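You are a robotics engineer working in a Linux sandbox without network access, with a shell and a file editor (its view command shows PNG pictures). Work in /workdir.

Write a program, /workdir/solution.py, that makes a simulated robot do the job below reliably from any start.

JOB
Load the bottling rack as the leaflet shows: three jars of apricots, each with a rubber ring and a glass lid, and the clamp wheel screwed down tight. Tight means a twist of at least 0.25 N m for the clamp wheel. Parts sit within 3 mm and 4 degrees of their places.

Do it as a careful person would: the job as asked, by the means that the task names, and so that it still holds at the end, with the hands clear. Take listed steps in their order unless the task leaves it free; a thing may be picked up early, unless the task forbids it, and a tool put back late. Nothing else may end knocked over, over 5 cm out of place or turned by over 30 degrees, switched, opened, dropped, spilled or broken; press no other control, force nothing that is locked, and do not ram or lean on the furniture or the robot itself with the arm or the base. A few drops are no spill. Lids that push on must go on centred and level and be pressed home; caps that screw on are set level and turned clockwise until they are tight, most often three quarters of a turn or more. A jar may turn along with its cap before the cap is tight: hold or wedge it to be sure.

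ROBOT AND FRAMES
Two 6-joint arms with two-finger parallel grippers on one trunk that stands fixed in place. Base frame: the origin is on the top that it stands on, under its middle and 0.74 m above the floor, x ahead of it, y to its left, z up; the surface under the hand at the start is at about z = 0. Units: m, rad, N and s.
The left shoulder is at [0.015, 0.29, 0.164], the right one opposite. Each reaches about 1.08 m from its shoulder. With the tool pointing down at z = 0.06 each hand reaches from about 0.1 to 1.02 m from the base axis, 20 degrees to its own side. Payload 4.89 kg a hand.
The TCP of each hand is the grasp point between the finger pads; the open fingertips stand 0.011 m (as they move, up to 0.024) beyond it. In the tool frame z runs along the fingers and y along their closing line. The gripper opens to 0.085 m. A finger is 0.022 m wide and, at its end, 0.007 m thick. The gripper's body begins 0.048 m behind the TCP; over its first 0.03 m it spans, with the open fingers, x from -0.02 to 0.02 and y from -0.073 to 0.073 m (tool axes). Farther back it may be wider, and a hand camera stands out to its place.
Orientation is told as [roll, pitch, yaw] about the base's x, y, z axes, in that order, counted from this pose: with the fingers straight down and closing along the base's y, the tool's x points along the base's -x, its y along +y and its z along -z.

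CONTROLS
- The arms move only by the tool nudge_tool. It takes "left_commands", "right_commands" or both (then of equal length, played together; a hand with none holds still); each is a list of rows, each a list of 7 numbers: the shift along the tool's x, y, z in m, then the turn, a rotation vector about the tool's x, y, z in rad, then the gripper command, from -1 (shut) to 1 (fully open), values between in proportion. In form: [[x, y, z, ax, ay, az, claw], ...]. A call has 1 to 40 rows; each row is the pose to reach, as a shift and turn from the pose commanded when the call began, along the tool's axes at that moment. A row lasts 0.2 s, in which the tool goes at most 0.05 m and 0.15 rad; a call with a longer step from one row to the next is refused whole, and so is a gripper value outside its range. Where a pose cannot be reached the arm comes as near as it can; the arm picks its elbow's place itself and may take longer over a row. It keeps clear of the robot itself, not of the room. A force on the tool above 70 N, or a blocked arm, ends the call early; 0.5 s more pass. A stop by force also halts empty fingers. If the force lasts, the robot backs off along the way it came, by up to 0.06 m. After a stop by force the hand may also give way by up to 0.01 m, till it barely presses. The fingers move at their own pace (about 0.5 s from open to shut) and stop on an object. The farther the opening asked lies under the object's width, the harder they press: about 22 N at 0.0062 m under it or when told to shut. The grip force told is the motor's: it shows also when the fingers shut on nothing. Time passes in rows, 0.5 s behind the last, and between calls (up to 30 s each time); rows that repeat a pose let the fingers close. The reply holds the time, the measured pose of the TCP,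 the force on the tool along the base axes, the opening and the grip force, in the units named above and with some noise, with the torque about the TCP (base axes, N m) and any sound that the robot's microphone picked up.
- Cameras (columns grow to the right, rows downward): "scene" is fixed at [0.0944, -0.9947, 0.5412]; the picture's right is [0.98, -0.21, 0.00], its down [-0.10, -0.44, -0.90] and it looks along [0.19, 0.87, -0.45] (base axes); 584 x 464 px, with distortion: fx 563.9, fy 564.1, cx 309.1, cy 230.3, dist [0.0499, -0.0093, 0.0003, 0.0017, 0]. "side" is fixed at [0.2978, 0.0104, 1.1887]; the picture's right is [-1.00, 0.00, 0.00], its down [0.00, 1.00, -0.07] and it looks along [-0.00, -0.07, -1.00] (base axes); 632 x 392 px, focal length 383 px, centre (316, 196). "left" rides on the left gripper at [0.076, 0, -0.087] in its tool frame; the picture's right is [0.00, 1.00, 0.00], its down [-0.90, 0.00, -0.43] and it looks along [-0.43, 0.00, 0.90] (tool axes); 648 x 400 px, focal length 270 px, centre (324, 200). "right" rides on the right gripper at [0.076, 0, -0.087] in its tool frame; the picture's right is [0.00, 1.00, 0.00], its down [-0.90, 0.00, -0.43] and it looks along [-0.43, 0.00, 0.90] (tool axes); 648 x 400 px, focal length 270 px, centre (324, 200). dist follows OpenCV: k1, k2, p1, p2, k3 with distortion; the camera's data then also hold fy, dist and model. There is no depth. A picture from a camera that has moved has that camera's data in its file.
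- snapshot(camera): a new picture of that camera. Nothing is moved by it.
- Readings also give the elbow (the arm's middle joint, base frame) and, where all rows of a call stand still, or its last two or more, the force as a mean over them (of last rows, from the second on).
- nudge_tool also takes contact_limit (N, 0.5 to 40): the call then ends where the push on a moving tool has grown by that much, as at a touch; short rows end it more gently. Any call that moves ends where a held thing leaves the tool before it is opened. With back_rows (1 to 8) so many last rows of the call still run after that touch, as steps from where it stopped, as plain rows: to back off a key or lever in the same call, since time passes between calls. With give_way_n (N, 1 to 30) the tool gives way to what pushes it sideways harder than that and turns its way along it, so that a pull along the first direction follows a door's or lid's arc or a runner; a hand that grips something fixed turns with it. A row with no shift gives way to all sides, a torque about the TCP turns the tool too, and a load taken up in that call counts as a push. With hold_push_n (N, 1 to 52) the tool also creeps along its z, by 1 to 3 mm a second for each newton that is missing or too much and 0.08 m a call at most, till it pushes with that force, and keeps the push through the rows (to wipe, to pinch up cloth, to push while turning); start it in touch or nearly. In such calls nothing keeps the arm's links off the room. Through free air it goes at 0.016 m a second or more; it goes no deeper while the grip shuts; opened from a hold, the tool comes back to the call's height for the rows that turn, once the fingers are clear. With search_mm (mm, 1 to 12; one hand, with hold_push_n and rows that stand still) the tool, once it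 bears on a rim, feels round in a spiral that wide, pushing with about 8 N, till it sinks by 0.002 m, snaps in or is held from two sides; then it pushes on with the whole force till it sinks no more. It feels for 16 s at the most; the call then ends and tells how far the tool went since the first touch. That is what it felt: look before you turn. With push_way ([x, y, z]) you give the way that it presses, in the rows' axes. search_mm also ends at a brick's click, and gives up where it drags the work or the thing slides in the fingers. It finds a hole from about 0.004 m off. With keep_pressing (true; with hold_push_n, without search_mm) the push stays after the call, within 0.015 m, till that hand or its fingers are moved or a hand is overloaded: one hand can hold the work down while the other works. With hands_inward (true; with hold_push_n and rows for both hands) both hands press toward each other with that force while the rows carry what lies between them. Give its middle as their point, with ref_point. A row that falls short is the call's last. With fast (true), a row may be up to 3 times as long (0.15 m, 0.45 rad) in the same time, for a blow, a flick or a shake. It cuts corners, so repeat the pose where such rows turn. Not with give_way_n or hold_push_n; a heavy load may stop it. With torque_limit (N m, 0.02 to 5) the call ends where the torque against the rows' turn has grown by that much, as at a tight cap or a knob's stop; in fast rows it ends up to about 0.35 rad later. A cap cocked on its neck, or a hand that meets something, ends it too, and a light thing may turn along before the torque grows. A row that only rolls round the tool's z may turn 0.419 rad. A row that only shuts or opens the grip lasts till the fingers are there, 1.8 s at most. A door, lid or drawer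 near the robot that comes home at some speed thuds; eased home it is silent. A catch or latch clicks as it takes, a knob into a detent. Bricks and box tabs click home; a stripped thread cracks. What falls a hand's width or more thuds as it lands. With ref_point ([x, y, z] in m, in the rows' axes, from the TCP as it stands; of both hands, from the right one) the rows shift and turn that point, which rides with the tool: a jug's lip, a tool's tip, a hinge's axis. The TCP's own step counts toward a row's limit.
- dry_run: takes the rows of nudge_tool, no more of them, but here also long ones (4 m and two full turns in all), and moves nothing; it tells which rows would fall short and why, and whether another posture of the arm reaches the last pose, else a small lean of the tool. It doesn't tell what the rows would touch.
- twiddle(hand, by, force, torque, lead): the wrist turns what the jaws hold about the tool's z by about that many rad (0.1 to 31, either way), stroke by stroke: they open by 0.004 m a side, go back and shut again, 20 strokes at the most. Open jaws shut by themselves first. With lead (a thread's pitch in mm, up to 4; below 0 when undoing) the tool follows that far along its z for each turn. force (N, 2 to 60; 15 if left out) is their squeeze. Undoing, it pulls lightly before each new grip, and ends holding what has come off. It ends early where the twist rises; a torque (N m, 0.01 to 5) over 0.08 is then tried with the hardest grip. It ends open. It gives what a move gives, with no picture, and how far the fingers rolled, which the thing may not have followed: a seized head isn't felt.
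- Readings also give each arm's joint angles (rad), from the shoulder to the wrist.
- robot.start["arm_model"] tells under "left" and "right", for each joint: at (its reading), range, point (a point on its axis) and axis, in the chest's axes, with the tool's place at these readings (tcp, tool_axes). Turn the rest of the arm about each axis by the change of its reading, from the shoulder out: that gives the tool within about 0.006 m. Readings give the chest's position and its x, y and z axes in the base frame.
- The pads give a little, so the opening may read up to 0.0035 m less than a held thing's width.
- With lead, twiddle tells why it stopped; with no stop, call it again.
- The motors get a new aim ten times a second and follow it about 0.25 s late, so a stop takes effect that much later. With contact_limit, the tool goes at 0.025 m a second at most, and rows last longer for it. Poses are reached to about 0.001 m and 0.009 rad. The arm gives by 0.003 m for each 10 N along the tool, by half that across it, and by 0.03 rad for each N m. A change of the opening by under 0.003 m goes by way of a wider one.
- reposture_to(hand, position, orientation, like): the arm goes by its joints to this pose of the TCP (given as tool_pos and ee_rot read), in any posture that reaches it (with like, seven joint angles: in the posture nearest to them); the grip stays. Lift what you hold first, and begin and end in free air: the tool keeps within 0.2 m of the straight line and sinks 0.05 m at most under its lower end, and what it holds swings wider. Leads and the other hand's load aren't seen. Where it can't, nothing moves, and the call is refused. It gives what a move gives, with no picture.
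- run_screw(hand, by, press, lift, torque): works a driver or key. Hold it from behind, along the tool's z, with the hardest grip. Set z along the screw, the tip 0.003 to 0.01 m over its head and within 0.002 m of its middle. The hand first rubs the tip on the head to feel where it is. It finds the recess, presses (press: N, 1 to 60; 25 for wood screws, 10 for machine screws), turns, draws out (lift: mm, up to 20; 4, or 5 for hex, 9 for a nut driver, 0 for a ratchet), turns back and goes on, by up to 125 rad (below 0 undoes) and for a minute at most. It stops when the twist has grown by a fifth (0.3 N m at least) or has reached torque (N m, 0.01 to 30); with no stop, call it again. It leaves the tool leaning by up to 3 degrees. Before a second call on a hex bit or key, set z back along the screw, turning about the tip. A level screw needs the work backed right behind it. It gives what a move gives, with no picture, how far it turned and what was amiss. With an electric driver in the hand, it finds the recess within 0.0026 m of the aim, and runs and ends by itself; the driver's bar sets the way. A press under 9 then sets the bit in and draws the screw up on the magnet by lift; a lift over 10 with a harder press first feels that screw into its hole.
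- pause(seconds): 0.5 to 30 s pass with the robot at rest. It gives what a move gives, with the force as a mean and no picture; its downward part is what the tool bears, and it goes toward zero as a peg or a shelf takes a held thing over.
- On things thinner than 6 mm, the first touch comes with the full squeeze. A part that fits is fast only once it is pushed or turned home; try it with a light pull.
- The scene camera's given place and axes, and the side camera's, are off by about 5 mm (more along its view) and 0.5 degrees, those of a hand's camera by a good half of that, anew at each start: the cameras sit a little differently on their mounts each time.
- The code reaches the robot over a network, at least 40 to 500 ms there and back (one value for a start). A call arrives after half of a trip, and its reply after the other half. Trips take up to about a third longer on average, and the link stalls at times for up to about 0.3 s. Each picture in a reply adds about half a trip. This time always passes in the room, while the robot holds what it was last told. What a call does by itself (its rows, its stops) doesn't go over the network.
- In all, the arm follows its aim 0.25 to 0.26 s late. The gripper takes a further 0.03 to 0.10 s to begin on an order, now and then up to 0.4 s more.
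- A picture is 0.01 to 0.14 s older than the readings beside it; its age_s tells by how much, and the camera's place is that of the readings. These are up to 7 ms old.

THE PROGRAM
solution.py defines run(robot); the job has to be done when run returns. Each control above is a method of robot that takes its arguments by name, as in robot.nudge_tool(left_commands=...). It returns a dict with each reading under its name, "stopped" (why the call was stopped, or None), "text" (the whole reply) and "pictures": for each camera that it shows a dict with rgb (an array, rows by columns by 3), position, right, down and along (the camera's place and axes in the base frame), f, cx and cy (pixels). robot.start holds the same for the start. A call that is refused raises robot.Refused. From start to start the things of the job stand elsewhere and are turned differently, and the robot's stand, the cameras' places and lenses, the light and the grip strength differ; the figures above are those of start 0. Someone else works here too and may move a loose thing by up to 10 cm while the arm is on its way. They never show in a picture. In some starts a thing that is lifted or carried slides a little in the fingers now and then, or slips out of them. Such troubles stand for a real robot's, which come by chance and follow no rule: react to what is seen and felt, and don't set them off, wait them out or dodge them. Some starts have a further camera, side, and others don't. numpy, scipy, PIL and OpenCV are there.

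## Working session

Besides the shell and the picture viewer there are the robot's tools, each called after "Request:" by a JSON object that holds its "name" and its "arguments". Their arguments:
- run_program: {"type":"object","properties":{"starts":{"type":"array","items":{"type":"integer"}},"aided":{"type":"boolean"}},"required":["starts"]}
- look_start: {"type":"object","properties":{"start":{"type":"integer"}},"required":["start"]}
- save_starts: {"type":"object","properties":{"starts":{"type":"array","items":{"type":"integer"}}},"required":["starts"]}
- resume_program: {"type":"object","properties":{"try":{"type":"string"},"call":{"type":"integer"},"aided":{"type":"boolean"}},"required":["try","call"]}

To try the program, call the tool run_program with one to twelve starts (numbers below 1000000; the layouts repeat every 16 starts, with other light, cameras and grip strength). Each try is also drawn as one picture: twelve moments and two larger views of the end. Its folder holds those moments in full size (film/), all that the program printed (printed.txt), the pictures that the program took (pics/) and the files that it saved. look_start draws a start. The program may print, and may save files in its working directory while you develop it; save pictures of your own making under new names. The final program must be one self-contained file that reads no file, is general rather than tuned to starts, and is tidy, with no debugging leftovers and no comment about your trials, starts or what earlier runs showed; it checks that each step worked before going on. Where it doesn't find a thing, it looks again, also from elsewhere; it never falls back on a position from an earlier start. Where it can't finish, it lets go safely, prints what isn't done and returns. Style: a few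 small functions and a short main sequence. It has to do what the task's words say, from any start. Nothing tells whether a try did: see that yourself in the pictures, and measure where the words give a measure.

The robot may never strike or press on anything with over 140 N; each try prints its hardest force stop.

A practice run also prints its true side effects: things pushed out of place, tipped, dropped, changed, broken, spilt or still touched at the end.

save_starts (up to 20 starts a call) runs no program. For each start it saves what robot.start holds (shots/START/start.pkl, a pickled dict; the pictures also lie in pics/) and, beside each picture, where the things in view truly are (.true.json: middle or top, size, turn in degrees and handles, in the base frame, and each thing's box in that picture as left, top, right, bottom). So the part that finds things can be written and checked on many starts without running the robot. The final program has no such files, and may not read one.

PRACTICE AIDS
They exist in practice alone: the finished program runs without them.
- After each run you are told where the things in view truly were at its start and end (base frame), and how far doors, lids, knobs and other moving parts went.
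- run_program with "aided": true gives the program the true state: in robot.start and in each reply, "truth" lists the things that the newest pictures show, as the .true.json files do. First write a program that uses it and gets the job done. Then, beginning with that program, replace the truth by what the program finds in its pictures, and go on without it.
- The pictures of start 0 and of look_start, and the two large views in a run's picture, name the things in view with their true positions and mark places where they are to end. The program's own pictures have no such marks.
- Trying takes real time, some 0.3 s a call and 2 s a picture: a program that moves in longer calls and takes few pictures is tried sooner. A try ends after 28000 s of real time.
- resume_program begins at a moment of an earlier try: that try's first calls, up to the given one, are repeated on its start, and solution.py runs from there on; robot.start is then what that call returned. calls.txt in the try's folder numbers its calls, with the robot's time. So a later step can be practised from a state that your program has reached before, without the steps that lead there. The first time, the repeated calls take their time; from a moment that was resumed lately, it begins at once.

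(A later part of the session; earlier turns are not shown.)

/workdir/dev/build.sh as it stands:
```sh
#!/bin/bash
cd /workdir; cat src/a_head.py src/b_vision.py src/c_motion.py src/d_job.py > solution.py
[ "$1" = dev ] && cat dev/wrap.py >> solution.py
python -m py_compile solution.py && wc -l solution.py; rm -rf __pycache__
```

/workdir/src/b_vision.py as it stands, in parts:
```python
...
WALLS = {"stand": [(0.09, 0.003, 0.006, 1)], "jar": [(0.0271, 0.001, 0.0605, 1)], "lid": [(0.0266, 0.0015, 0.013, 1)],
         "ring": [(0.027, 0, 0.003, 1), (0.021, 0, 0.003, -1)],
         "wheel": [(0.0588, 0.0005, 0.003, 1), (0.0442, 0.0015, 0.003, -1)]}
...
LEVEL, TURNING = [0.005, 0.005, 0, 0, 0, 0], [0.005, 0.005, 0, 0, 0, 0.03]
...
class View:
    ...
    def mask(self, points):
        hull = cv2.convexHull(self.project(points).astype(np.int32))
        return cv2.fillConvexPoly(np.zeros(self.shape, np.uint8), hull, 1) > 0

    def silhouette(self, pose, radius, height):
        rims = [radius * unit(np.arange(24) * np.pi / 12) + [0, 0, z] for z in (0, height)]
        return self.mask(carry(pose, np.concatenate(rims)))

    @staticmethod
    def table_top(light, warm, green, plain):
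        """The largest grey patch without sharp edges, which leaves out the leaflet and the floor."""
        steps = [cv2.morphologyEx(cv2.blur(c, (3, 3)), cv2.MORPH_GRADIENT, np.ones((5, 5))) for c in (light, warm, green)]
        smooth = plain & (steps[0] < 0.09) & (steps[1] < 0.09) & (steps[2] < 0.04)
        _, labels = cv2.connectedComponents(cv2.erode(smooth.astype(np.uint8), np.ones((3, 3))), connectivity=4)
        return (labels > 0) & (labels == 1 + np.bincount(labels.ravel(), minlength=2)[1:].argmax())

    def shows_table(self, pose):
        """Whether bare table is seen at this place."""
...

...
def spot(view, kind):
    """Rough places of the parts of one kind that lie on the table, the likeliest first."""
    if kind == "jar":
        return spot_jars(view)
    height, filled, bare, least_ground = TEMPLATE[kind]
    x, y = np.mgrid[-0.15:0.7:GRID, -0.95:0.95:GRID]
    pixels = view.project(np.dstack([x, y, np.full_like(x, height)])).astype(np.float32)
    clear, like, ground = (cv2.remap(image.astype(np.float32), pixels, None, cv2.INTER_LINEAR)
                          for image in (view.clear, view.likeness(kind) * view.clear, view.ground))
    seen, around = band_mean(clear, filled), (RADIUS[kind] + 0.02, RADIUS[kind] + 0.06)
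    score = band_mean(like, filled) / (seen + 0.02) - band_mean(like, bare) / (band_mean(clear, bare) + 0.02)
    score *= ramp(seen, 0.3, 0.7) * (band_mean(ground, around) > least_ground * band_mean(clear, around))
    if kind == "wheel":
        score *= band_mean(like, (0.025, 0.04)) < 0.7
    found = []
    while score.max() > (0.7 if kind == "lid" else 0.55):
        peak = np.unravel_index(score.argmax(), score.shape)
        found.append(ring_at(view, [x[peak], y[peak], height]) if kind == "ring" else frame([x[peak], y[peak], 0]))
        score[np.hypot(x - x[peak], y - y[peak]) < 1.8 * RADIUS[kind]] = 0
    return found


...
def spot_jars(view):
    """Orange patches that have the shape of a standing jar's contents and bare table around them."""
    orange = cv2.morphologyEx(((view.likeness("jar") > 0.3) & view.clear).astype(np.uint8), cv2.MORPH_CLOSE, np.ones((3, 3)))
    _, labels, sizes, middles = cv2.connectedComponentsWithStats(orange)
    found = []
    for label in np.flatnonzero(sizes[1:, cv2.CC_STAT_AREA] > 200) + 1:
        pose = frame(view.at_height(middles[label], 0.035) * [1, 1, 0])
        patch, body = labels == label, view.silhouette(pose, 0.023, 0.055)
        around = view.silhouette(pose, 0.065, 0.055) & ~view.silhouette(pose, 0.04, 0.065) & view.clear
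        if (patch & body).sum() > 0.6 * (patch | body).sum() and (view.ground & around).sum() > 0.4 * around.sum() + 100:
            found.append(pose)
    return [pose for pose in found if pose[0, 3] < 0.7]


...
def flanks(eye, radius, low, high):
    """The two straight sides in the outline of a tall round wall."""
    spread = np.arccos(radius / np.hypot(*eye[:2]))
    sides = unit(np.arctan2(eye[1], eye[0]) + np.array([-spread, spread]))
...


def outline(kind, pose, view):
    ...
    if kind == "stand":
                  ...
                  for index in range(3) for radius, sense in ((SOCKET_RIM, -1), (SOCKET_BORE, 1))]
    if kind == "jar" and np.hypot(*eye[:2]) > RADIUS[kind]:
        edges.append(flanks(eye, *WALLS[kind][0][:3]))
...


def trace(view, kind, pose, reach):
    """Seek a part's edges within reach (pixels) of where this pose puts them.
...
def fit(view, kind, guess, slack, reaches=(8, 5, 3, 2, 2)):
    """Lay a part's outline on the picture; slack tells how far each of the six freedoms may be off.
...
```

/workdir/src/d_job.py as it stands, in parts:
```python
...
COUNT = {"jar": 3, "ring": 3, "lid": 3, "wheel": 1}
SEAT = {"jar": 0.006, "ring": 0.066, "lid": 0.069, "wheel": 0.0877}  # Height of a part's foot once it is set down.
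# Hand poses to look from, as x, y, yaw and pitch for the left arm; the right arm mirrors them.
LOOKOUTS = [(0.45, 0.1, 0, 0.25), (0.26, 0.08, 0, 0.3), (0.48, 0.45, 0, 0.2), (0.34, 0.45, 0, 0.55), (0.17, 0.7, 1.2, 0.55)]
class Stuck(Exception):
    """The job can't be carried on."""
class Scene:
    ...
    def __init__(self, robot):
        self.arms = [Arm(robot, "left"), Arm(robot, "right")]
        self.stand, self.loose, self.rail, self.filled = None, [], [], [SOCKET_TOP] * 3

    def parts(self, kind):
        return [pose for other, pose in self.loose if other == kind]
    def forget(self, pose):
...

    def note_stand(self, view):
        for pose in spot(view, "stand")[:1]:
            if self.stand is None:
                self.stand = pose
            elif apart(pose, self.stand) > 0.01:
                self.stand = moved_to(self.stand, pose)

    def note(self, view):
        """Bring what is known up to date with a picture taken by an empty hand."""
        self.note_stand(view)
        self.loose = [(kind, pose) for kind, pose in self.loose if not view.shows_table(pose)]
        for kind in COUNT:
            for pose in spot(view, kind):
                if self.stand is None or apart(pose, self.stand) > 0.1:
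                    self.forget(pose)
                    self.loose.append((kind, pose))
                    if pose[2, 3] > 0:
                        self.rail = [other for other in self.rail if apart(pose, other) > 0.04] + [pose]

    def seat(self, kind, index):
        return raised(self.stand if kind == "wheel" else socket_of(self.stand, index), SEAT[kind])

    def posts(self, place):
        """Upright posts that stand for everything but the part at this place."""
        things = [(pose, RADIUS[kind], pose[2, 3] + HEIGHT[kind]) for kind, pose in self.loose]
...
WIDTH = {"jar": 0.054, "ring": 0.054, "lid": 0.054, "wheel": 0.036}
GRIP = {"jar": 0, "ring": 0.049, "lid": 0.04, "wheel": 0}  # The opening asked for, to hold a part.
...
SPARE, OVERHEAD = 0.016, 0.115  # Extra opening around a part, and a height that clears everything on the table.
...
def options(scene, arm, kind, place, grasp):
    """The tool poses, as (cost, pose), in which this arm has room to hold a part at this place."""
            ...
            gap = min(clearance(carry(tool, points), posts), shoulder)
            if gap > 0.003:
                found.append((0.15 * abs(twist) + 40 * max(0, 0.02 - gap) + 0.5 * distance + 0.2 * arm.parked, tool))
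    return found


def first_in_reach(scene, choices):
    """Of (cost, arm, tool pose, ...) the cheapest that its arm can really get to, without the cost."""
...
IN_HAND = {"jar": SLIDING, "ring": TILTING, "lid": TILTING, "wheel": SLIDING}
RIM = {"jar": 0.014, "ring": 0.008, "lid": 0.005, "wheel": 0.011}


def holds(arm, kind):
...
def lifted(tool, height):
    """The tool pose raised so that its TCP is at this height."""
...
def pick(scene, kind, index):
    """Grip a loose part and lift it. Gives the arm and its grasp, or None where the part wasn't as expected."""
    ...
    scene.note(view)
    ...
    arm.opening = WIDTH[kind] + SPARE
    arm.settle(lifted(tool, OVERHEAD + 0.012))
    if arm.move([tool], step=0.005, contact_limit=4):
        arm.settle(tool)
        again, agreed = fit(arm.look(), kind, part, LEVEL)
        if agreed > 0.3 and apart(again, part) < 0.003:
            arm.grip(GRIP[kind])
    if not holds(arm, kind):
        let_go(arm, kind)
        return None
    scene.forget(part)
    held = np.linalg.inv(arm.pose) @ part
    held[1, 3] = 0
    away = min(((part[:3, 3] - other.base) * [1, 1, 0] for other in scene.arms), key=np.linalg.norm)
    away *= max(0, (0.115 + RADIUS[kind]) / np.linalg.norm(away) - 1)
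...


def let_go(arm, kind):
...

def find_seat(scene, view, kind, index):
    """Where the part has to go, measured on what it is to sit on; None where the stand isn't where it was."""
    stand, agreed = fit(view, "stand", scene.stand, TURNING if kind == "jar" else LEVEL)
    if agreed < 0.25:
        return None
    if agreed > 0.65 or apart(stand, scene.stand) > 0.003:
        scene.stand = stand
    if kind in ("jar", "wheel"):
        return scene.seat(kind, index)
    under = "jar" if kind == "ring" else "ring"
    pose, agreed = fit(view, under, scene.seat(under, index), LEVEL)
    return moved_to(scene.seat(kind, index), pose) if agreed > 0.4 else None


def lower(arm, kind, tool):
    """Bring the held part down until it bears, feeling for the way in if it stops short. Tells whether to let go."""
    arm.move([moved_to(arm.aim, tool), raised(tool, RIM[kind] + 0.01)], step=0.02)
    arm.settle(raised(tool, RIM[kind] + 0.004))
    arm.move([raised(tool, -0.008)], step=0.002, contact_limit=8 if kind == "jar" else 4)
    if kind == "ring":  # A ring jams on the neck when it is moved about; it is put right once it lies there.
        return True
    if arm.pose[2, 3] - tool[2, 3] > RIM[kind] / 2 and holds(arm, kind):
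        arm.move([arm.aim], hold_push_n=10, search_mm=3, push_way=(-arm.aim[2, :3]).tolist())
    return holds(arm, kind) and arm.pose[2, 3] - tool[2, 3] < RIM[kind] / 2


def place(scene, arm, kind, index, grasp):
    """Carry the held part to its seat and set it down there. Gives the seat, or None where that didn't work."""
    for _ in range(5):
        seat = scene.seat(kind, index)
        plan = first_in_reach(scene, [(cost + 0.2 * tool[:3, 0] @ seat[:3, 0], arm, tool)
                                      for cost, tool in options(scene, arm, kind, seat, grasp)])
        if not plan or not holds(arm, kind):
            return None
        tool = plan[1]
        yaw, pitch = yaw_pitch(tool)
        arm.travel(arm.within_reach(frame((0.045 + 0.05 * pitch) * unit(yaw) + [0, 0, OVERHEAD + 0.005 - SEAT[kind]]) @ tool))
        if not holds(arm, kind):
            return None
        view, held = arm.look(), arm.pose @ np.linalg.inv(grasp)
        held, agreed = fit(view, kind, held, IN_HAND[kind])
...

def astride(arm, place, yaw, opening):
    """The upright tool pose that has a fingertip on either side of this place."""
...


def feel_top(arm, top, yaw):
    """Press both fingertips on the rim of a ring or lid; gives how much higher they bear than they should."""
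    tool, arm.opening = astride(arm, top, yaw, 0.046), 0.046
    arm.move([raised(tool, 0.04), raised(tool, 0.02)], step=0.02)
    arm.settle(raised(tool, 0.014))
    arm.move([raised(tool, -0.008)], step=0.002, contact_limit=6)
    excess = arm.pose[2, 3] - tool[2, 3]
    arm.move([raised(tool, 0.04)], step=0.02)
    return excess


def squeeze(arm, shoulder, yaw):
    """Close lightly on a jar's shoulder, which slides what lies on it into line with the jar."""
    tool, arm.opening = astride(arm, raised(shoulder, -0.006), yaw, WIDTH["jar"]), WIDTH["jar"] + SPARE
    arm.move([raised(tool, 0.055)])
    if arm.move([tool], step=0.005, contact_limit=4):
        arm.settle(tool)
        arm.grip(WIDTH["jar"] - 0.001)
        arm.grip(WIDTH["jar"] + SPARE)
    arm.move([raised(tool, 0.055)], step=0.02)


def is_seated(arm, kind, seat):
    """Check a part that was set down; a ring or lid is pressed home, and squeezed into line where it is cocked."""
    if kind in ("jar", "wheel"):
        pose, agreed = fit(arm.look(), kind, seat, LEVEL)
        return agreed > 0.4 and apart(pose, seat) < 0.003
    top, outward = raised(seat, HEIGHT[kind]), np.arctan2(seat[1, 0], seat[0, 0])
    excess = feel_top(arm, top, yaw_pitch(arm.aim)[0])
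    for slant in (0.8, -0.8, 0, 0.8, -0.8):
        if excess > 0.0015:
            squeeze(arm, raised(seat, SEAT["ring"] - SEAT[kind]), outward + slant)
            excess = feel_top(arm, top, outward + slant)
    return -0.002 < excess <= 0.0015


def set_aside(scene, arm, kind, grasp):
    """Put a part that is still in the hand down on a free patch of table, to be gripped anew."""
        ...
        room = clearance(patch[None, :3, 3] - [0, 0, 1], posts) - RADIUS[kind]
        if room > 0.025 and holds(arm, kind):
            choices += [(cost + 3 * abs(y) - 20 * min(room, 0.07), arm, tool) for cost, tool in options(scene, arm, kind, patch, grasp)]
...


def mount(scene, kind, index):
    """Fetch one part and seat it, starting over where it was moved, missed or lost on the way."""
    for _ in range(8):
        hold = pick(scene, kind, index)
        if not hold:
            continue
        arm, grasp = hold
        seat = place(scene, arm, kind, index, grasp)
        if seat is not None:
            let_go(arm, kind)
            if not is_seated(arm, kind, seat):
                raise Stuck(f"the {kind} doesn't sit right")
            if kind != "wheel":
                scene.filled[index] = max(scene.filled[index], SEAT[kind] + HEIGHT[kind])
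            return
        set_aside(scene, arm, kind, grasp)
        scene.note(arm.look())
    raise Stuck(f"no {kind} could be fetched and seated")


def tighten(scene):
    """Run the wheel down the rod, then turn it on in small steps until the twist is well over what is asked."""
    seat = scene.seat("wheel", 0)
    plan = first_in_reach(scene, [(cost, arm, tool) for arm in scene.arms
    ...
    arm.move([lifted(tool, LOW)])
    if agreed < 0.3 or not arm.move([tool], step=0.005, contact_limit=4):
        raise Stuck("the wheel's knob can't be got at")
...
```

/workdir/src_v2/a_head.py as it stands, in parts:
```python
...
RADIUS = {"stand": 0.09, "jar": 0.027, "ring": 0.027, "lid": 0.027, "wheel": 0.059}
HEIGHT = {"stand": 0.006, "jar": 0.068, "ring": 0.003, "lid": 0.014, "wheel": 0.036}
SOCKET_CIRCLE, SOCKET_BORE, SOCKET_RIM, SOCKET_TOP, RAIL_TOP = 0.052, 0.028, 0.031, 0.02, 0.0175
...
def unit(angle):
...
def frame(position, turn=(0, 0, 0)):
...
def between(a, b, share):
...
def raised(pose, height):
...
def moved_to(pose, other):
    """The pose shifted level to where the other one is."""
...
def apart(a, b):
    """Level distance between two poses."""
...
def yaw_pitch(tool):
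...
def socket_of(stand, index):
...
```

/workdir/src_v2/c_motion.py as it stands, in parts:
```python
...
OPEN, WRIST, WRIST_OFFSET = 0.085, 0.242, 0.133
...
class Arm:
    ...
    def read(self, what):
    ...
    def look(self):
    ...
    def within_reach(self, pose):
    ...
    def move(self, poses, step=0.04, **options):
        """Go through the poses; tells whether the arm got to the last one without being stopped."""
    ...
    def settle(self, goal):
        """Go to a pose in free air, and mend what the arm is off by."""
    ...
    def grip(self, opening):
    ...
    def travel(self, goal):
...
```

```bash
cd /workdir; python - <<'EOF'
p='src/d_job.py'; s=open(p).read()
def rep(a,b):
    global s
    assert s.count(a)==1,(s.count(a),a)
    s=s.replace(a,b)
def cut(a,b,new):
    global s
    i=s.index(a); j=s.index(b,i); s=s[:i]+new+s[j:]
rep('''        self.stand, self.loose, self.rail, self.filled = None, [], [], [SOCKET_TOP] * 3
''','''        self.stand, self.loose, self.rail, self.filled = None, [], [], [SOCKET_TOP] * 3
        self.barred = []  # Tool poses that the arms didn't get to after all.
''')
cut('    def note_stand(','    def seat(','''    def note_stand(self, view):
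        for pose in spot(view, "stand")[:1]:
            if self.stand is None:
                self.stand = pose
            elif 0.01 < apart(pose, self.stand) < 0.15:
                self.stand = moved_to(self.stand, pose)

    def note(self, view):
        """Bring what is known up to date with a picture taken by an empty hand."""
        if max(self.filled) == SOCKET_TOP:
            self.note_stand(view)
        for index, top in enumerate(self.filled):
            if top > SOCKET_TOP:
                view.hide(socket_of(self.stand, index), SOCKET_RIM, top)
        self.loose = [(kind, pose) for kind, pose in self.loose if not view.shows_table(pose)]
        for kind in COUNT:
            for pose in spot(view, kind):
                if pose[0, 3] < TABLE[0] and abs(pose[1, 3]) < TABLE[1] and (self.stand is None or apart(pose, self.stand) > 0.06):
                    self.forget(pose)
                    self.loose.append((kind, pose))
                    if pose[2, 3] > 0:
                        self.rail = [other for other in self.rail if apart(pose, other) > 0.04] + [pose]

''')
rep('''# Hand poses to look from''','''TABLE = 0.68, 0.83  # How far the table goes ahead and to either side.
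# Hand poses to look from''')
rep('''            if gap > 0.003:
''','''            if gap > 0.003 and not any(apart(tool, other) < 0.01 and np.allclose(tool, other, atol=0.4) for other in scene.barred):
''')
rep('''    arm.settle(lifted(tool, OVERHEAD + 0.012))
    if arm.move([tool], step=0.005, contact_limit=4):
        arm.settle(tool)
        again, agreed = fit(arm.look(), kind, part, LEVEL)
        if agreed > 0.3 and apart(again, part) < 0.003:
            arm.grip(GRIP[kind])
    if not holds(arm, kind):
        let_go(arm, kind)
        return None
''','''    arm.settle(lifted(tool, OVERHEAD + 0.012))
    if arm.move([tool], step=0.005, contact_limit=4):
        arm.settle(tool)
        again, agreed = fit(arm.look(), kind, part, LEVEL)
        if agreed > 0.3 and apart(again, part) < 0.003:
            arm.grip(GRIP[kind])
    else:
        scene.barred.append(tool)
    if not holds(arm, kind):
        let_go(arm, kind)
        scene.note(arm.look())
        return None
''')
cut('def find_seat(','def astride(','''def find_seat(scene, view, kind, index):
    """Where the part has to go, measured on what it is to sit on; None where that isn't seen."""
    stand, agreed = fit(view, "stand", scene.stand, TURNING if kind == "jar" else LEVEL)
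    if agreed > 0.25:
        scene.stand = between(scene.stand, stand, agreed if apart(stand, scene.stand) < 0.003 else 1)
    if kind in ("jar", "wheel"):  # The wheel hides most of the stand.
        return scene.seat(kind, index) if agreed > 0.25 or kind == "wheel" else None
    under = "jar" if kind == "ring" else "ring"
    pose, agreed = fit(view, under, scene.seat(under, index), LEVEL)
    return moved_to(scene.seat(kind, index), pose) if agreed > 0.4 else None


def lower(arm, kind, tool):
    """Bring the held part down until it bears, feeling for the way in if it stops short. Tells whether to let go."""
    arm.move([moved_to(arm.aim, tool), raised(tool, HOVER[kind] + 0.004)], step=0.02)
    arm.settle(raised(tool, HOVER[kind]))
    arm.move([raised(tool, -0.008)], step=0.002, contact_limit=8 if kind == "jar" else 4)
    if kind == "ring" or not holds(arm, kind):  # A ring jams on the neck when it is moved about.
        return True
    if arm.pose[2, 3] - tool[2, 3] > RIM[kind] / 2:
        arm.move([arm.aim], hold_push_n=10, search_mm=3, push_way=(-arm.aim[2, :3]).tolist())
    return -0.004 < arm.pose[2, 3] - tool[2, 3] < RIM[kind] / 2


def place(scene, arm, kind, index, grasp):
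    """Carry the held part to its seat and set it down there. Gives the seat, or None where that didn't work."""
    for _ in range(4):
        seat = scene.seat(kind, index)
        plan = holds(arm, kind) and first_in_reach(scene, [(cost + 0.2 * tool[:3, 0] @ seat[:3, 0], arm, tool)
                                                           for cost, tool in options(scene, arm, kind, seat, grasp)])
        if not plan:
            return None
        yaw, pitch = yaw_pitch(plan[1])
        aside = frame((0.045 + 0.05 * pitch) * unit(yaw) + [0, 0, OVERHEAD + 0.005 - SEAT[kind]])
        if not arm.travel(arm.within_reach(aside @ plan[1])):
            arm.grip(GRIP[kind])
        if not holds(arm, kind):
            return None
        view, held = arm.look(), arm.pose @ np.linalg.inv(grasp)
        held, agreed = fit(view, kind, held, IN_HAND[kind])
        if agreed > 0.3:
            grasp = np.linalg.inv(held) @ arm.pose
        elif kind in ("ring", "lid"):
            return None
        view.hide(held, RADIUS[kind] + 0.003, WALLS[kind][0][2])
        found = find_seat(scene, view, kind, index)
        if found is not None and lower(arm, kind, frame(found[:3, 3], [0, 0, yaw]) @ grasp):
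            return found
        arm.move([raised(arm.aim, 0.02)], step=0.005)
        arm.move([lifted(arm.aim, 0.25)])
        scene.note_stand(arm.look())
    return None


''')
cut('def feel_top(','def set_aside(','''def feel_top(arm, top, yaw):
    """Press both fingertips on a part's rim; gives how much higher they bear than they should."""
    tool, arm.opening = astride(arm, top, yaw, 0.046), 0.046
    arm.move([raised(tool, 0.045), raised(tool, 0.03)], step=0.02)
    arm.settle(raised(tool, 0.025))
    arm.move([raised(tool, -0.008)], step=0.002, contact_limit=6)
    excess = arm.pose[2, 3] - tool[2, 3]
    arm.move([raised(tool, 0.045)], step=0.02)
    return excess


def squeeze(arm, shoulder, yaw):
    """Close lightly on a jar's shoulder, which slides what lies on it into line with the jar."""
    tool, arm.opening = astride(arm, raised(shoulder, -0.006), yaw, WIDTH["jar"]), 0.08
    arm.move([raised(tool, 0.055)])
    if arm.move([tool], step=0.005, contact_limit=4):
        arm.settle(tool)
        arm.grip(WIDTH["jar"] - 0.001)
        arm.grip(0.08)
    arm.move([raised(tool, 0.055)], step=0.02)


def press_home(arm, kind, seat):
    """Press on a part that was set down, and squeeze it into line where it is cocked. Tells whether it is there."""
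    shoulder, outward = raised(seat, SEAT["ring"] - SEAT[kind]), np.arctan2(seat[1, 0], seat[0, 0])
    top, yaw = shoulder if kind == "jar" else raised(seat, HEIGHT[kind]), yaw_pitch(arm.aim)[0]
    for slant in (0.8, -0.8, 0, 0.8, -0.8, 0):
        excess = feel_top(arm, top, yaw)
        if excess < 0.0015:
            return excess > -0.002
        yaw = outward + slant
        squeeze(arm, shoulder, yaw)
    raise Stuck(f"a {kind} stays cocked")


''')
cut('def mount(','def tighten(','''def mount(scene, kind, index):
    """Fetch one part and seat it, starting over where it was moved, missed or lost on the way."""
    for _ in range(10):
        hold = pick(scene, kind, index)
        if not hold:
            continue
        arm, grasp = hold
        seat = place(scene, arm, kind, index, grasp)
        if seat is None and holds(arm, kind):
            set_aside(scene, arm, kind, grasp)
        let_go(arm, kind)
        if seat is not None and kind == "wheel":
            return
        if seat is not None and press_home(arm, kind, seat):
            scene.filled[index] = max(scene.filled[index], SEAT[kind] + HEIGHT[kind])
            return
        arm.opening = OPEN
        arm.move([lifted(arm.aim, 0.25)])
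        scene.note(arm.look())
    raise Stuck(f"no {kind} could be fetched and seated")


''')
rep('''contact_limit=4)
    let_go(arm, kind)


def mount''','''contact_limit=4)


def mount''')
rep(" if room > 0.025 and holds(arm, kind):"," if room > 0.025:")
rep('''RIM = {"jar": 0.014, "ring": 0.008, "lid": 0.005, "wheel": 0.011}
''','''RIM = {"jar": 0.014, "ring": 0.008, "lid": 0.005, "wheel": 0.011}
HOVER = {"jar": 0.027, "ring": 0.012, "lid": 0.012, "wheel": 0.024}
''')
rep("if agreed < 0.3 or not arm.move([tool], step=0.005","if agreed < 0.2 or not arm.move([tool], step=0.005")
open(p,'w').write(s)
p='src/b_vision.py'; s=open(p).read()
rep('''    @staticmethod
    def table_top''','''    def hide(self, pose, radius, height):
        self.clear &= ~self.silhouette(pose, radius, height)

    @staticmethod
    def table_top''')
rep("    return [pose for pose in found if pose[0, 3] < 0.7]\n","    return found\n")
rep('''    spread = np.arccos(radius / np.hypot(*eye[:2]))''','''    spread = np.arccos(radius / np.hypot(*eye[:2]))''')
rep('''np.hypot(*eye[:2]) > RADIUS[kind]:''','''np.hypot(*eye[:2]) > RADIUS[kind] + 0.001:''')
open(p,'w').write(s)
EOF
dev/build.sh dev
cat > dev/sum.sh <<'EOF'
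#!/bin/bash
cd /workdir
for d in runs/$1_*; do t=$d/trace.txt; echo "$(basename $d) sq $(grep -c '^ *[0-9]* squeeze' $t) pickfail $(grep -c 'pick FAILED' $t) placefail $(grep -c 'place FAILED' $t) lowerF $(grep -c 'lower False' $t) lost: $(awk '/==/{s=$3 $4} /held thing left/{printf s"/"$3" "}' $t) search: $(awk '/==/{s=$3 $4} /went since/{printf s" "}' $t) | maxF $(grep -o 'F \[[^]]*\]' $t | tr -d 'F[],' | awk '{f=sqrt($1*$1+$2*$2+$3*$3); if(f>m)m=f} END{printf "%d",m}') | $(tail -1 $d/printed.txt | cut -c1-50)"; done
EOF
chmod +x dev/sum.sh; dev/sum.sh 017 | cut -c1-150
```

```text
957 solution.py
017_start0 sq 0 pickfail 1 placefail 0 lowerF 0 lost:  search:  | maxF 6 | The rack is loaded and the wheel is tight.
017_start1 sq 0 pickfail 2 placefail 0 lowerF 0 lost:  search: jar2 lid0 lid2 wheel0  | maxF 16 | The rack is loaded and the wheel is tight.
017_start12 sq 0 pickfail 0 placefail 0 lowerF 0 lost:  search:  | maxF 3 | The rack is loaded and the wheel is tight.
017_start13 sq 0 pickfail 0 placefail 0 lowerF 0 lost:  search: wheel0  | maxF 2 | The rack is loaded and the wheel is tight.
017_start15 sq 0 pickfail 1 placefail 0 lowerF 0 lost:  search: lid2 wheel0  | maxF 8 | Stopped: the wheel doesn't sit right. Not done: wh
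017_start2 sq 0 pickfail 1 placefail 0 lowerF 0 lost:  search: jar2 lid2  | maxF 9 | The rack is loaded and the wheel is tight.
017_start3 sq 0 pickfail 1 placefail 2 lowerF 0 lost: jar0/travel  search: jar1 jar2 lid0  | maxF 10 | The rack is loaded and the wheel is tight.
017_start4 sq 0 pickfail 6 placefail 3 lowerF 1 lost: ring2/travel  search: jar1 jar1 jar2  | maxF 32 | Stopped: no ring could be fetched and seated. 
017_start5 sq 0 pickfail 7 placefail 1 lowerF 0 lost:  search:  | maxF 2 | Stopped: no lid could be fetched and seated. Not d
017_start6 sq 0 pickfail 0 placefail 0 lowerF 1 lost:  search: jar0 jar0 jar2 wheel0  | maxF 4 | Stopped: the wheel doesn't sit right. Not done: wh
017_start8 sq 0 pickfail 2 placefail 1 lowerF 0 lost: wheel0/pick  search:  | maxF 3 | The rack is loaded and the wheel is tight.
017_start9 sq 0 pickfail 1 placefail 0 lowerF 0 lost:  search: wheel0  | maxF 5 | The rack is loaded and the wheel is tight.
```

Request:
{"name": "run_program", "arguments": {"starts": [16,17,18,19,20,21,22,23,24,25,26,27], "aided": true}}

```text
start 16: the program ran to its end; ended at 892 s after 397 calls; force stops 0; side effects: none; picture: runs/018_start16/film.png
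truly, at the start (base frame, m): iron jar stand middle [0.346, 0.005, 0.05], turned -101.0 degrees; jar of apricots middle [0.297, -0.167, 0.034], turned -14.0 degrees; rubber ring middle [0.294, -0.272, 0.019], turned -115.0 degrees; glass lid middle [0.425, -0.404, 0.007], turned 126.0 degrees; jar of apricots middle [0.368, 0.347, 0.034], turned -65.0 degrees; rubber ring middle [0.258, -0.349, 0.019], turned -115.0 degrees; glass lid middle [0.433, -0.223, 0.007], turned -95.0 degrees; jar of apricots middle [0.158, 0.081, 0.034], turned 5.0 degrees; rubber ring middle [0.221, -0.426, 0.019], turned -115.0 degrees; glass lid middle [0.452, -0.503, 0.007], turned 159.0 degrees; clamp wheel middle [0.185, 0.23, 0.018], turned -99.0 degrees; leaflet middle [0.633, -0.155, 0.133], turned -85.0 degrees; ring rest middle [0.258, -0.349, 0.009], turned -115.0 degrees
truly, at the end (base frame, m): iron jar stand middle [0.345, 0.004, 0.05], turned -101.0 degrees; jar of apricots middle [0.329, 0.053, 0.04], turned 141.0 degrees; rubber ring middle [0.397, -0.004, 0.067], turned -161.0 degrees; glass lid middle [0.312, -0.033, 0.076], turned 169.0 degrees; jar of apricots middle [0.312, -0.034, 0.04], turned -90.0 degrees; rubber ring middle [0.329, 0.054, 0.067], turned 78.0 degrees; glass lid middle [0.397, -0.004, 0.076], turned -76.0 degrees; jar of apricots middle [0.396, -0.004, 0.04], turned 23.0 degrees; rubber ring middle [0.311, -0.033, 0.067], turned -99.0 degrees; glass lid middle [0.329, 0.054, 0.076], turned -75.0 degrees; clamp wheel middle [0.345, 0.004, 0.101], turned -147.0 degrees; leaflet middle [0.633, -0.155, 0.133], turned -85.0 degrees
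The rack is loaded and the wheel is tight.

start 17: the program ran to its end; ended at 885 s after 444 calls; force stops 0; side effects: none; picture: runs/018_start17/film.png
truly, at the start (base frame, m): iron jar stand middle [0.36, -0.026, 0.05], turned -88.0 degrees; jar of apricots middle [0.28, 0.123, 0.034], turned -118.0 degrees; rubber ring middle [0.177, -0.184, 0.019], turned -73.0 degrees; glass lid middle [0.437, -0.254, 0.007], turned 176.0 degrees; jar of apricots middle [0.165, 0.04, 0.034], turned 85.0 degrees; rubber ring middle [0.201, -0.266, 0.019], turned -73.0 degrees; glass lid middle [0.21, -0.069, 0.007], turned 163.0 degrees; jar of apricots middle [0.262, 0.333, 0.034], turned 74.0 degrees; rubber ring middle [0.225, -0.347, 0.019], turned -73.0 degrees; glass lid middle [0.333, -0.206, 0.007], turned 162.0 degrees; clamp wheel middle [0.397, 0.286, 0.018], turned -163.0 degrees; leaflet middle [0.641, 0.065, 0.133], turned -95.0 degrees
truly, at the end (base frame, m): iron jar stand middle [0.359, -0.025, 0.05], turned -88.0 degrees; jar of apricots middle [0.41, -0.023, 0.04], turned -145.0 degrees; rubber ring middle [0.41, -0.023, 0.067], turned -19.0 degrees; glass lid middle [0.333, -0.07, 0.076], turned 120.0 degrees; jar of apricots middle [0.333, -0.07, 0.04], turned 177.0 degrees; rubber ring middle [0.33, 0.019, 0.067], turned 108.0 degrees; glass lid middle [0.41, -0.023, 0.076], turned -179.0 degrees; jar of apricots middle [0.331, 0.019, 0.04], turned 117.0 degrees; rubber ring middle [0.333, -0.071, 0.067], turned -102.0 degrees; glass lid middle [0.331, 0.018, 0.076], turned -27.0 degrees; clamp wheel middle [0.359, -0.025, 0.101], turned 123.0 degrees; leaflet middle [0.641, 0.065, 0.133], turned -95.0 degrees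; ring rest middle [0.201, -0.266, 0.009], turned -73.0 degrees
The rack is loaded and the wheel is tight.

start 18: the program ran to its end; ended at 819 s after 398 calls; force stops 0; side effects: none; picture: runs/018_start18/film.png
truly, at the start (base frame, m): iron jar stand middle [0.304, -0.002, 0.05], turned -45.0 degrees; jar of apricots middle [0.281, 0.485, 0.034], turned -59.0 degrees; rubber ring middle [0.222, -0.207, 0.019], turned -93.0 degrees; glass lid middle [0.316, -0.402, 0.007], turned -129.0 degrees; jar of apricots middle [0.454, 0.333, 0.034], turned -151.0 degrees; rubber ring middle [0.218, -0.292, 0.019], turned -93.0 degrees; glass lid middle [0.416, -0.468, 0.007], turned 125.0 degrees; jar of apricots middle [0.402, 0.172, 0.034], turned -85.0 degrees; rubber ring middle [0.214, -0.377, 0.019], turned -93.0 degrees; glass lid middle [0.332, -0.287, 0.007], turned -131.0 degrees; clamp wheel middle [0.168, 0.234, 0.018], turned -127.0 degrees; leaflet middle [0.581, -0.009, 0.133], turned -99.0 degrees
truly, at the end (base frame, m): iron jar stand middle [0.303, -0.003, 0.05], turned -45.0 degrees; jar of apricots middle [0.316, -0.053, 0.04], turned -154.0 degrees; rubber ring middle [0.339, 0.034, 0.067], turned 0.0 degrees; glass lid middle [0.253, 0.011, 0.076], turned 111.0 degrees; jar of apricots middle [0.253, 0.011, 0.04], turned -61.0 degrees; rubber ring middle [0.253, 0.011, 0.067], turned 148.0 degrees; glass lid middle [0.315, -0.054, 0.076], turned 96.0 degrees; jar of apricots middle [0.339, 0.034, 0.04], turned -87.0 degrees; rubber ring middle [0.315, -0.053, 0.067], turned -35.0 degrees; glass lid middle [0.34, 0.033, 0.076], turned -41.0 degrees; clamp wheel middle [0.303, -0.003, 0.101], turned 174.0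 degrees; leaflet middle [0.581, -0.009, 0.133], turned -99.0 degrees; ring rest middle [0.218, -0.292, 0.009], turned -93.0 degrees
The rack is loaded and the wheel is tight.

start 19: the program ran to its end; ended at 934 s after 433 calls; force stops 0; side effects: none; picture: runs/018_start19/film.png
truly, at the start (base frame, m): iron jar stand middle [0.259, 0.197, 0.05], turned 11.0 degrees; jar of apricots middle [0.064, 0.558, 0.034], turned -1.0 degrees; rubber ring middle [0.263, 0.02, 0.019], turned -97.0 degrees; glass lid middle [0.366, -0.086, 0.007], turned 178.0 degrees; jar of apricots middle [0.229, 0.397, 0.034], turned 61.0 degrees; rubber ring middle [0.253, -0.065, 0.019], turned -97.0 degrees; glass lid middle [0.446, -0.244, 0.007], turned 37.0 degrees; jar of apricots middle [0.223, 0.641, 0.034], turned 12.0 degrees; rubber ring middle [0.243, -0.149, 0.019], turned -97.0 degrees; glass lid middle [0.424, -0.007, 0.007], turned -98.0 degrees; clamp wheel middle [0.391, 0.403, 0.018], turned -180.0 degrees; leaflet middle [0.632, 0.145, 0.133], turned -94.0 degrees
truly, at the end (base frame, m): iron jar stand middle [0.258, 0.198, 0.05], turned 11.0 degrees; jar of apricots middle [0.218, 0.163, 0.04], turned 170.0 degrees; rubber ring middle [0.307, 0.18, 0.067], turned -50.0 degrees; glass lid middle [0.306, 0.18, 0.076], turned 148.0 degrees; jar of apricots middle [0.247, 0.249, 0.04], turned 94.0 degrees; rubber ring middle [0.219, 0.162, 0.067], turned 62.0 degrees; glass lid middle [0.246, 0.248, 0.076], turned 124.0 degrees; jar of apricots middle [0.307, 0.18, 0.04], turned -97.0 degrees; rubber ring middle [0.247, 0.249, 0.067], turned -59.0 degrees; glass lid middle [0.219, 0.163, 0.076], turned 78.0 degrees; clamp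 wheel middle [0.258, 0.198, 0.101], turned 129.0 degrees; ring rest middle [0.253, -0.065, 0.009], turned -97.0 degrees
The rack is loaded and the wheel is tight.

start 20: the program ran to its end; ended at 885 s after 376 calls; force stops 0; side effects: none; picture: runs/018_start20/film.png
truly, at the start (base frame, m): iron jar stand middle [0.216, 0.086, 0.05], turned -74.0 degrees; jar of apricots middle [0.348, -0.183, 0.034], turned -96.0 degrees; rubber ring middle [0.221, -0.176, 0.019], turned -91.0 degrees; glass lid middle [0.126, -0.249, 0.007], turned 101.0 degrees; jar of apricots middle [0.128, 0.278, 0.034], turned 119.0 degrees; rubber ring middle [0.219, -0.261, 0.019], turned -91.0 degrees; glass lid middle [0.377, 0.023, 0.007], turned 6.0 degrees; jar of apricots middle [0.263, 0.346, 0.034], turned 126.0 degrees; rubber ring middle [0.218, -0.346, 0.019], turned -91.0 degrees; glass lid middle [0.348, -0.466, 0.007], turned 35.0 degrees; clamp wheel middle [0.522, 0.26, 0.018], turned 55.0 degrees; leaflet middle [0.572, -0.063, 0.133], turned -97.0 degrees
truly, at the end (base frame, m): iron jar stand middle [0.216, 0.085, 0.05], turned -74.0 degrees; jar of apricots middle [0.266, 0.099, 0.04], turned -50.0 degrees; rubber ring middle [0.266, 0.099, 0.067], turned -117.0 degrees; glass lid middle [0.178, 0.122, 0.076], turned 87.0 degrees; jar of apricots middle [0.177, 0.122, 0.04], turned 165.0 degrees; rubber ring middle [0.178, 0.122, 0.067], turned -65.0 degrees; glass lid middle [0.265, 0.1, 0.076], turned 37.0 degrees; jar of apricots middle [0.204, 0.035, 0.04], turned -24.0 degrees; rubber ring middle [0.204, 0.036, 0.067], turned -120.0 degrees; glass lid middle [0.204, 0.036, 0.076], turned -25.0 degrees; clamp wheel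 middle [0.216, 0.085, 0.101], turned 35.0 degrees
The rack is loaded and the wheel is tight.

start 21: the program ran to its end; ended at 773 s after 355 calls; force stops 0; side effects: none; picture: runs/018_start21/film.png
truly, at the start (base frame, m): iron jar stand middle [0.305, 0.0, 0.05], turned -90.0 degrees; jar of apricots middle [0.187, 0.299, 0.034], turned -69.0 degrees; rubber ring middle [0.352, -0.206, 0.019], turned -68.0 degrees; glass lid middle [0.437, 0.05, 0.007], turned -89.0 degrees; jar of apricots middle [0.141, -0.002, 0.034], turned -83.0 degrees; rubber ring middle [0.384, -0.285, 0.019], turned -68.0 degrees; glass lid middle [0.205, -0.135, 0.007], turned 2.0 degrees; jar of apricots middle [0.475, 0.234, 0.034], turned 15.0 degrees; rubber ring middle [0.416, -0.364, 0.019], turned -68.0 degrees; glass lid middle [0.094, -0.232, 0.007], turned 58.0 degrees; clamp wheel middle [0.326, 0.226, 0.018], turned -95.0 degrees; leaflet middle [0.644, 0.014, 0.133], turned -90.0 degrees; ring rest middle [0.384, -0.285, 0.009], turned -68.0 degrees
truly, at the end (base frame, m): iron jar stand middle [0.304, 0.002, 0.05], turned -90.0 degrees; jar of apricots middle [0.355, 0.002, 0.04], turned -115.0 degrees; rubber ring middle [0.278, -0.043, 0.067], turned -133.0 degrees; glass lid middle [0.278, -0.043, 0.076], turned -178.0 degrees; jar of apricots middle [0.278, -0.044, 0.04], turned 23.0 degrees; rubber ring middle [0.277, 0.046, 0.067], turned 64.0 degrees; glass lid middle [0.354, 0.001, 0.076], turned -28.0 degrees; jar of apricots middle [0.278, 0.047, 0.04], turned 76.0 degrees; rubber ring middle [0.354, 0.001, 0.067], turned -10.0 degrees; glass lid middle [0.277, 0.046, 0.076], turned -122.0 degrees; clamp wheel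 middle [0.304, 0.002, 0.101], turned -145.0 degrees; leaflet middle [0.644, 0.014, 0.133], turned -90.0 degrees; ring rest middle [0.384, -0.285, 0.009], turned -68.0 degrees
The rack is loaded and the wheel is tight.

start 22: the program ran to its end; ended at 767 s after 354 calls; force stops 0; side effects: none; picture: runs/018_start22/film.png
truly, at the start (base frame, m): iron jar stand middle [0.279, -0.01, 0.05], turned -24.0 degrees; jar of apricots middle [0.342, 0.379, 0.034], turned 32.0 degrees; rubber ring middle [0.206, -0.199, 0.019], turned -71.0 degrees; glass lid middle [0.404, -0.185, 0.007], turned -5.0 degrees; jar of apricots middle [0.129, 0.173, 0.034], turned -149.0 degrees; rubber ring middle [0.234, -0.279, 0.019], turned -71.0 degrees; glass lid middle [0.359, -0.295, 0.007], turned -168.0 degrees; jar of apricots middle [0.157, 0.27, 0.034], turned 7.0 degrees; rubber ring middle [0.263, -0.359, 0.019], turned -71.0 degrees; glass lid middle [0.519, -0.281, 0.007], turned 4.0 degrees; clamp wheel middle [0.388, 0.2, 0.018], turned 86.0 degrees; leaflet middle [0.623, 0.056, 0.133], turned -81.0 degrees; ring rest middle [0.234, -0.279, 0.009], turned -71.0 degrees
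truly, at the end (base frame, m): iron jar stand middle [0.278, -0.008, 0.05], turned -23.0 degrees; jar of apricots middle [0.227, -0.014, 0.04], turned 144.0 degrees; rubber ring middle [0.311, -0.05, 0.067], turned -54.0 degrees; glass lid middle [0.31, -0.049, 0.076], turned -13.0 degrees; jar of apricots middle [0.31, -0.05, 0.04], turned 112.0 degrees; rubber ring middle [0.299, 0.04, 0.067], turned 57.0 degrees; glass lid middle [0.299, 0.041, 0.076], turned -57.0 degrees; jar of apricots middle [0.3, 0.04, 0.04], turned -9.0 degrees; rubber ring middle [0.226, -0.014, 0.067], turned -159.0 degrees; glass lid middle [0.226, -0.014, 0.076], turned -110.0 degrees; clamp wheel middle [0.278, -0.008, 0.101], turned 20.0 degrees; leaflet middle [0.623, 0.056, 0.133], turned -81.0 degrees; ring rest middle [0.235, -0.279, 0.009], turned -71.0 degrees
The rack is loaded and the wheel is tight.

start 23: the program ran to its end; ended at 735 s after 368 calls; force stops 0; side effects: none; picture: runs/018_start23/film.png
truly, at the start (base frame, m): iron jar stand middle [0.291, -0.034, 0.05], turned -87.0 degrees; jar of apricots middle [0.255, 0.155, 0.034], turned 64.0 degrees; rubber ring middle [0.261, -0.215, 0.019], turned -86.0 degrees; glass lid middle [0.457, -0.036, 0.007], turned 24.0 degrees; jar of apricots middle [0.386, 0.351, 0.034], turned -90.0 degrees; rubber ring middle [0.268, -0.3, 0.019], turned -86.0 degrees; glass lid middle [0.459, -0.225, 0.007], turned 175.0 degrees; jar of apricots middle [0.237, 0.237, 0.034], turned 92.0 degrees; rubber ring middle [0.274, -0.385, 0.019], turned -86.0 degrees; glass lid middle [0.178, -0.427, 0.007], turned -84.0 degrees; clamp wheel middle [0.437, 0.174, 0.018], turned 171.0 degrees; leaflet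 middle [0.647, 0.051, 0.133], turned -94.0 degrees
truly, at the end (base frame, m): iron jar stand middle [0.205, 0.005, 0.05], turned -86.0 degrees; jar of apricots middle [0.256, 0.008, 0.04], turned 22.0 degrees; rubber ring middle [0.256, 0.009, 0.067], turned -150.0 degrees; glass lid middle [0.256, 0.009, 0.076], turned 43.0 degrees; jar of apricots middle [0.182, -0.041, 0.04], turned -99.0 degrees; rubber ring middle [0.175, 0.048, 0.067], turned -74.0 degrees; glass lid middle [0.176, 0.049, 0.076], turned 164.0 degrees; jar of apricots middle [0.175, 0.049, 0.04], turned 141.0 degrees; rubber ring middle [0.183, -0.041, 0.067], turned -118.0 degrees; glass lid middle [0.182, -0.042, 0.076], turned -173.0 degrees; clamp wheel middle [0.205, 0.005, 0.101], turned 123.0 degrees
The rack is loaded and the wheel is tight.

start 24: the program ran to its end; ended at 793 s after 379 calls; force stops 0; side effects: none; picture: runs/018_start24/film.png
truly, at the start (base frame, m): iron jar stand middle [0.302, 0.041, 0.05], turned -91.0 degrees; jar of apricots middle [0.446, -0.055, 0.034], turned -103.0 degrees; rubber ring middle [0.314, -0.119, 0.019], turned -102.0 degrees; glass lid middle [0.303, -0.426, 0.007], turned -127.0 degrees; jar of apricots middle [0.15, 0.098, 0.034], turned -84.0 degrees; rubber ring middle [0.297, -0.202, 0.019], turned -102.0 degrees; glass lid middle [0.464, -0.201, 0.007], turned -80.0 degrees; jar of apricots middle [0.412, 0.429, 0.034], turned -117.0 degrees; rubber ring middle [0.28, -0.285, 0.019], turned -102.0 degrees; glass lid middle [0.061, -0.239, 0.007], turned -94.0 degrees; clamp wheel middle [0.357, 0.272, 0.018], turned 136.0 degrees; leaflet middle [0.626, 0.155, 0.133], turned -97.0 degrees
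truly, at the end (base frame, m): iron jar stand middle [0.3, 0.04, 0.05], turned -91.0 degrees; jar of apricots middle [0.351, 0.039, 0.04], turned -104.0 degrees; rubber ring middle [0.351, 0.038, 0.067], turned -67.0 degrees; glass lid middle [0.273, -0.006, 0.076], turned 173.0 degrees; jar of apricots middle [0.276, 0.084, 0.04], turned -55.0 degrees; rubber ring middle [0.276, 0.085, 0.067], turned 77.0 degrees; glass lid middle [0.275, 0.085, 0.076], turned 70.0 degrees; jar of apricots middle [0.273, -0.006, 0.04], turned 121.0 degrees; rubber ring middle [0.273, -0.006, 0.067], turned -137.0 degrees; glass lid middle [0.351, 0.038, 0.076], turned -34.0 degrees; clamp wheel middle [0.3, 0.04, 0.101], turned 102.0 degrees; ring rest middle [0.301, -0.202, 0.009], turned -99.0 degrees; leaflet middle [0.626, 0.155, 0.133], turned -97.0 degrees
The rack is loaded and the wheel is tight.

start 25: the program ran to its end; ended at 854 s after 397 calls; force stops 0; side effects: none; picture: runs/018_start25/film.png
truly, at the start (base frame, m): iron jar stand middle [0.275, -0.018, 0.05], turned -91.0 degrees; jar of apricots middle [0.15, 0.184, 0.034], turned 81.0 degrees; rubber ring middle [0.224, -0.177, 0.019], turned -101.0 degrees; glass lid middle [0.282, -0.479, 0.007], turned 9.0 degrees; jar of apricots middle [0.399, 0.394, 0.034], turned 90.0 degrees; rubber ring middle [0.208, -0.261, 0.019], turned -101.0 degrees; glass lid middle [0.33, -0.346, 0.007], turned -60.0 degrees; jar of apricots middle [0.264, 0.379, 0.034], turned 83.0 degrees; rubber ring middle [0.192, -0.344, 0.019], turned -101.0 degrees; glass lid middle [0.421, -0.204, 0.007], turned -130.0 degrees; clamp wheel middle [0.339, 0.223, 0.018], turned 105.0 degrees; leaflet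 middle [0.577, 0.081, 0.133], turned -95.0 degrees
truly, at the end (base frame, m): iron jar stand middle [0.274, -0.018, 0.05], turned -91.0 degrees; jar of apricots middle [0.249, 0.026, 0.04], turned 110.0 degrees; rubber ring middle [0.327, -0.021, 0.067], turned -129.0 degrees; glass lid middle [0.247, -0.062, 0.076], turned -39.0 degrees; jar of apricots middle [0.326, -0.02, 0.04], turned 44.0 degrees; rubber ring middle [0.25, 0.026, 0.067], turned -83.0 degrees; glass lid middle [0.25, 0.026, 0.076], turned -47.0 degrees; jar of apricots middle [0.247, -0.062, 0.04], turned 67.0 degrees; rubber ring middle [0.247, -0.063, 0.067], turned -77.0 degrees; glass lid middle [0.326, -0.022, 0.076], turned -102.0 degrees; clamp wheel middle [0.274, -0.018, 0.101], turned 70.0 degrees; leaflet middle [0.577, 0.081, 0.133], turned -95.0 degrees; ring rest middle [0.208, -0.261, 0.009], turned -101.0 degrees
The rack is loaded and the wheel is tight.

start 26: the program ran to its end; ended at 762 s after 372 calls; force stops 0; side effects: none; picture: runs/018_start26/film.png
truly, at the start (base frame, m): iron jar stand middle [0.354, 0.018, 0.05], turned 109.0 degrees; jar of apricots middle [0.116, 0.19, 0.034], turned -146.0 degrees; rubber ring middle [0.261, -0.196, 0.019], turned -76.0 degrees; glass lid middle [0.411, -0.211, 0.007], turned 7.0 degrees; jar of apricots middle [0.263, 0.248, 0.034], turned 77.0 degrees; rubber ring middle [0.281, -0.279, 0.019], turned -76.0 degrees; glass lid middle [0.103, -0.26, 0.007], turned -38.0 degrees; jar of apricots middle [0.194, 0.379, 0.034], turned -27.0 degrees; rubber ring middle [0.301, -0.362, 0.019], turned -76.0 degrees; glass lid middle [0.498, -0.34, 0.007], turned 137.0 degrees; clamp wheel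 middle [0.47, 0.304, 0.018], turned -166.0 degrees; leaflet middle [0.621, -0.011, 0.133], turned -84.0 degrees
truly, at the end (base frame, m): iron jar stand middle [0.353, 0.018, 0.05], turned 109.0 degrees; jar of apricots middle [0.393, -0.017, 0.04], turned 128.0 degrees; rubber ring middle [0.393, -0.016, 0.067], turned -175.0 degrees; glass lid middle [0.364, 0.067, 0.076], turned 125.0 degrees; jar of apricots middle [0.363, 0.068, 0.04], turned 81.0 degrees; rubber ring middle [0.364, 0.068, 0.067], turned 44.0 degrees; glass lid middle [0.393, -0.016, 0.076], turned -4.0 degrees; jar of apricots middle [0.305, 0.003, 0.04], turned 7.0 degrees; rubber ring middle [0.305, 0.004, 0.067], turned -161.0 degrees; glass lid middle [0.306, 0.003, 0.076], turned 35.0 degrees; clamp wheel middle [0.353, 0.018, 0.101], turned 135.0 degrees; leaflet middle [0.621, -0.011, 0.133], turned -84.0 degrees
The rack is loaded and the wheel is tight.

start 27: the program ran to its end; ended at 745 s after 345 calls; force stops 0; side effects: none; picture: runs/018_start27/film.png
truly, at the start (base frame, m): iron jar stand middle [0.383, 0.055, 0.05], turned -80.0 degrees; jar of apricots middle [0.167, 0.004, 0.034], turned 80.0 degrees; rubber ring middle [0.183, -0.113, 0.019], turned -101.0 degrees; glass lid middle [0.455, -0.149, 0.007], turned 132.0 degrees; jar of apricots middle [0.276, 0.295, 0.034], turned -114.0 degrees; rubber ring middle [0.167, -0.196, 0.019], turned -101.0 degrees; glass lid middle [0.286, -0.26, 0.007], turned -84.0 degrees; jar of apricots middle [0.394, 0.396, 0.034], turned -21.0 degrees; rubber ring middle [0.151, -0.28, 0.019], turned -101.0 degrees; glass lid middle [0.514, -0.322, 0.007], turned 48.0 degrees; clamp wheel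 middle [0.178, 0.14, 0.018], turned 180.0 degrees; leaflet middle [0.631, 0.019, 0.133], turned -95.0 degrees
truly, at the end (base frame, m): iron jar stand middle [0.381, 0.056, 0.05], turned -80.0 degrees; jar of apricots middle [0.348, 0.097, 0.04], turned -106.0 degrees; rubber ring middle [0.432, 0.066, 0.067], turned -130.0 degrees; glass lid middle [0.431, 0.065, 0.076], turned 172.0 degrees; jar of apricots middle [0.364, 0.007, 0.04], turned 91.0 degrees; rubber ring middle [0.348, 0.097, 0.067], turned 80.0 degrees; glass lid middle [0.349, 0.097, 0.076], turned 91.0 degrees; jar of apricots middle [0.432, 0.065, 0.04], turned -56.0 degrees; rubber ring middle [0.363, 0.007, 0.067], turned -129.0 degrees; glass lid middle [0.363, 0.008, 0.076], turned -1.0 degrees; clamp wheel middle [0.381, 0.056, 0.101], turned -180.0 degrees; leaflet middle [0.631, 0.019, 0.133], turned -95.0 degrees
The rack is loaded and the wheel is tight.
```

```bash
cd /workdir; cp -r src src_v3; dev/sum.sh 018 | cut -c5-150 | sed 's/The rack is.*/ok/'; echo; grep -h "heard" runs/018_*/trace.txt | cut -c1-170; echo; for d in runs/018_*; do grep -H "move" $d/trace.txt | awk -v FS='F \\[' '{split($2,a,/[],]/); f=sqrt(a[1]^2+a[2]^2+a[3]^2); if(f>20) print $0}' | cut -c10-190; done | head -20
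```

```text
start16 sq 0 pickfail 2 placefail 0 lowerF 0 lost:  search: jar2 wheel0  | maxF 3 | ok
start17 sq 0 pickfail 0 placefail 2 lowerF 4 lost: jar0/travel  search: jar2 jar2 jar2 jar2 wheel0  | maxF 20 | ok
start18 sq 0 pickfail 1 placefail 1 lowerF 0 lost: wheel0/pick  search: jar2 lid2 wheel0  | maxF 9 | ok
start19 sq 0 pickfail 1 placefail 0 lowerF 3 lost:  search: lid1 wheel0  | maxF 7 | ok
start20 sq 1 pickfail 0 placefail 0 lowerF 0 lost:  search: wheel0  | maxF 5 | ok
start21 sq 0 pickfail 0 placefail 0 lowerF 1 lost:  search: lid0  | maxF 8 | ok
start22 sq 0 pickfail 0 placefail 0 lowerF 0 lost:  search: lid1 wheel0  | maxF 7 | ok
start23 sq 0 pickfail 1 placefail 0 lowerF 0 lost:  search: jar1 lid2 wheel0  | maxF 10 | ok
start24 sq 0 pickfail 0 placefail 0 lowerF 0 lost:  search: jar2 wheel0  | maxF 5 | ok
start25 sq 0 pickfail 2 placefail 0 lowerF 0 lost:  search:  | maxF 5 | ok
start26 sq 0 pickfail 2 placefail 0 lowerF 0 lost:  search: jar2  | maxF 2 | ok
start27 sq 0 pickfail 0 placefail 0 lowerF 0 lost:  search:  | maxF 3 | ok


start17/trace.txt:  295   move settle right at 335.7 -71.1 83.3 off 0.6 0.2 3.6 F [-6.2, -4.2, 18.6] Tz -0.02 w 0.053  
```

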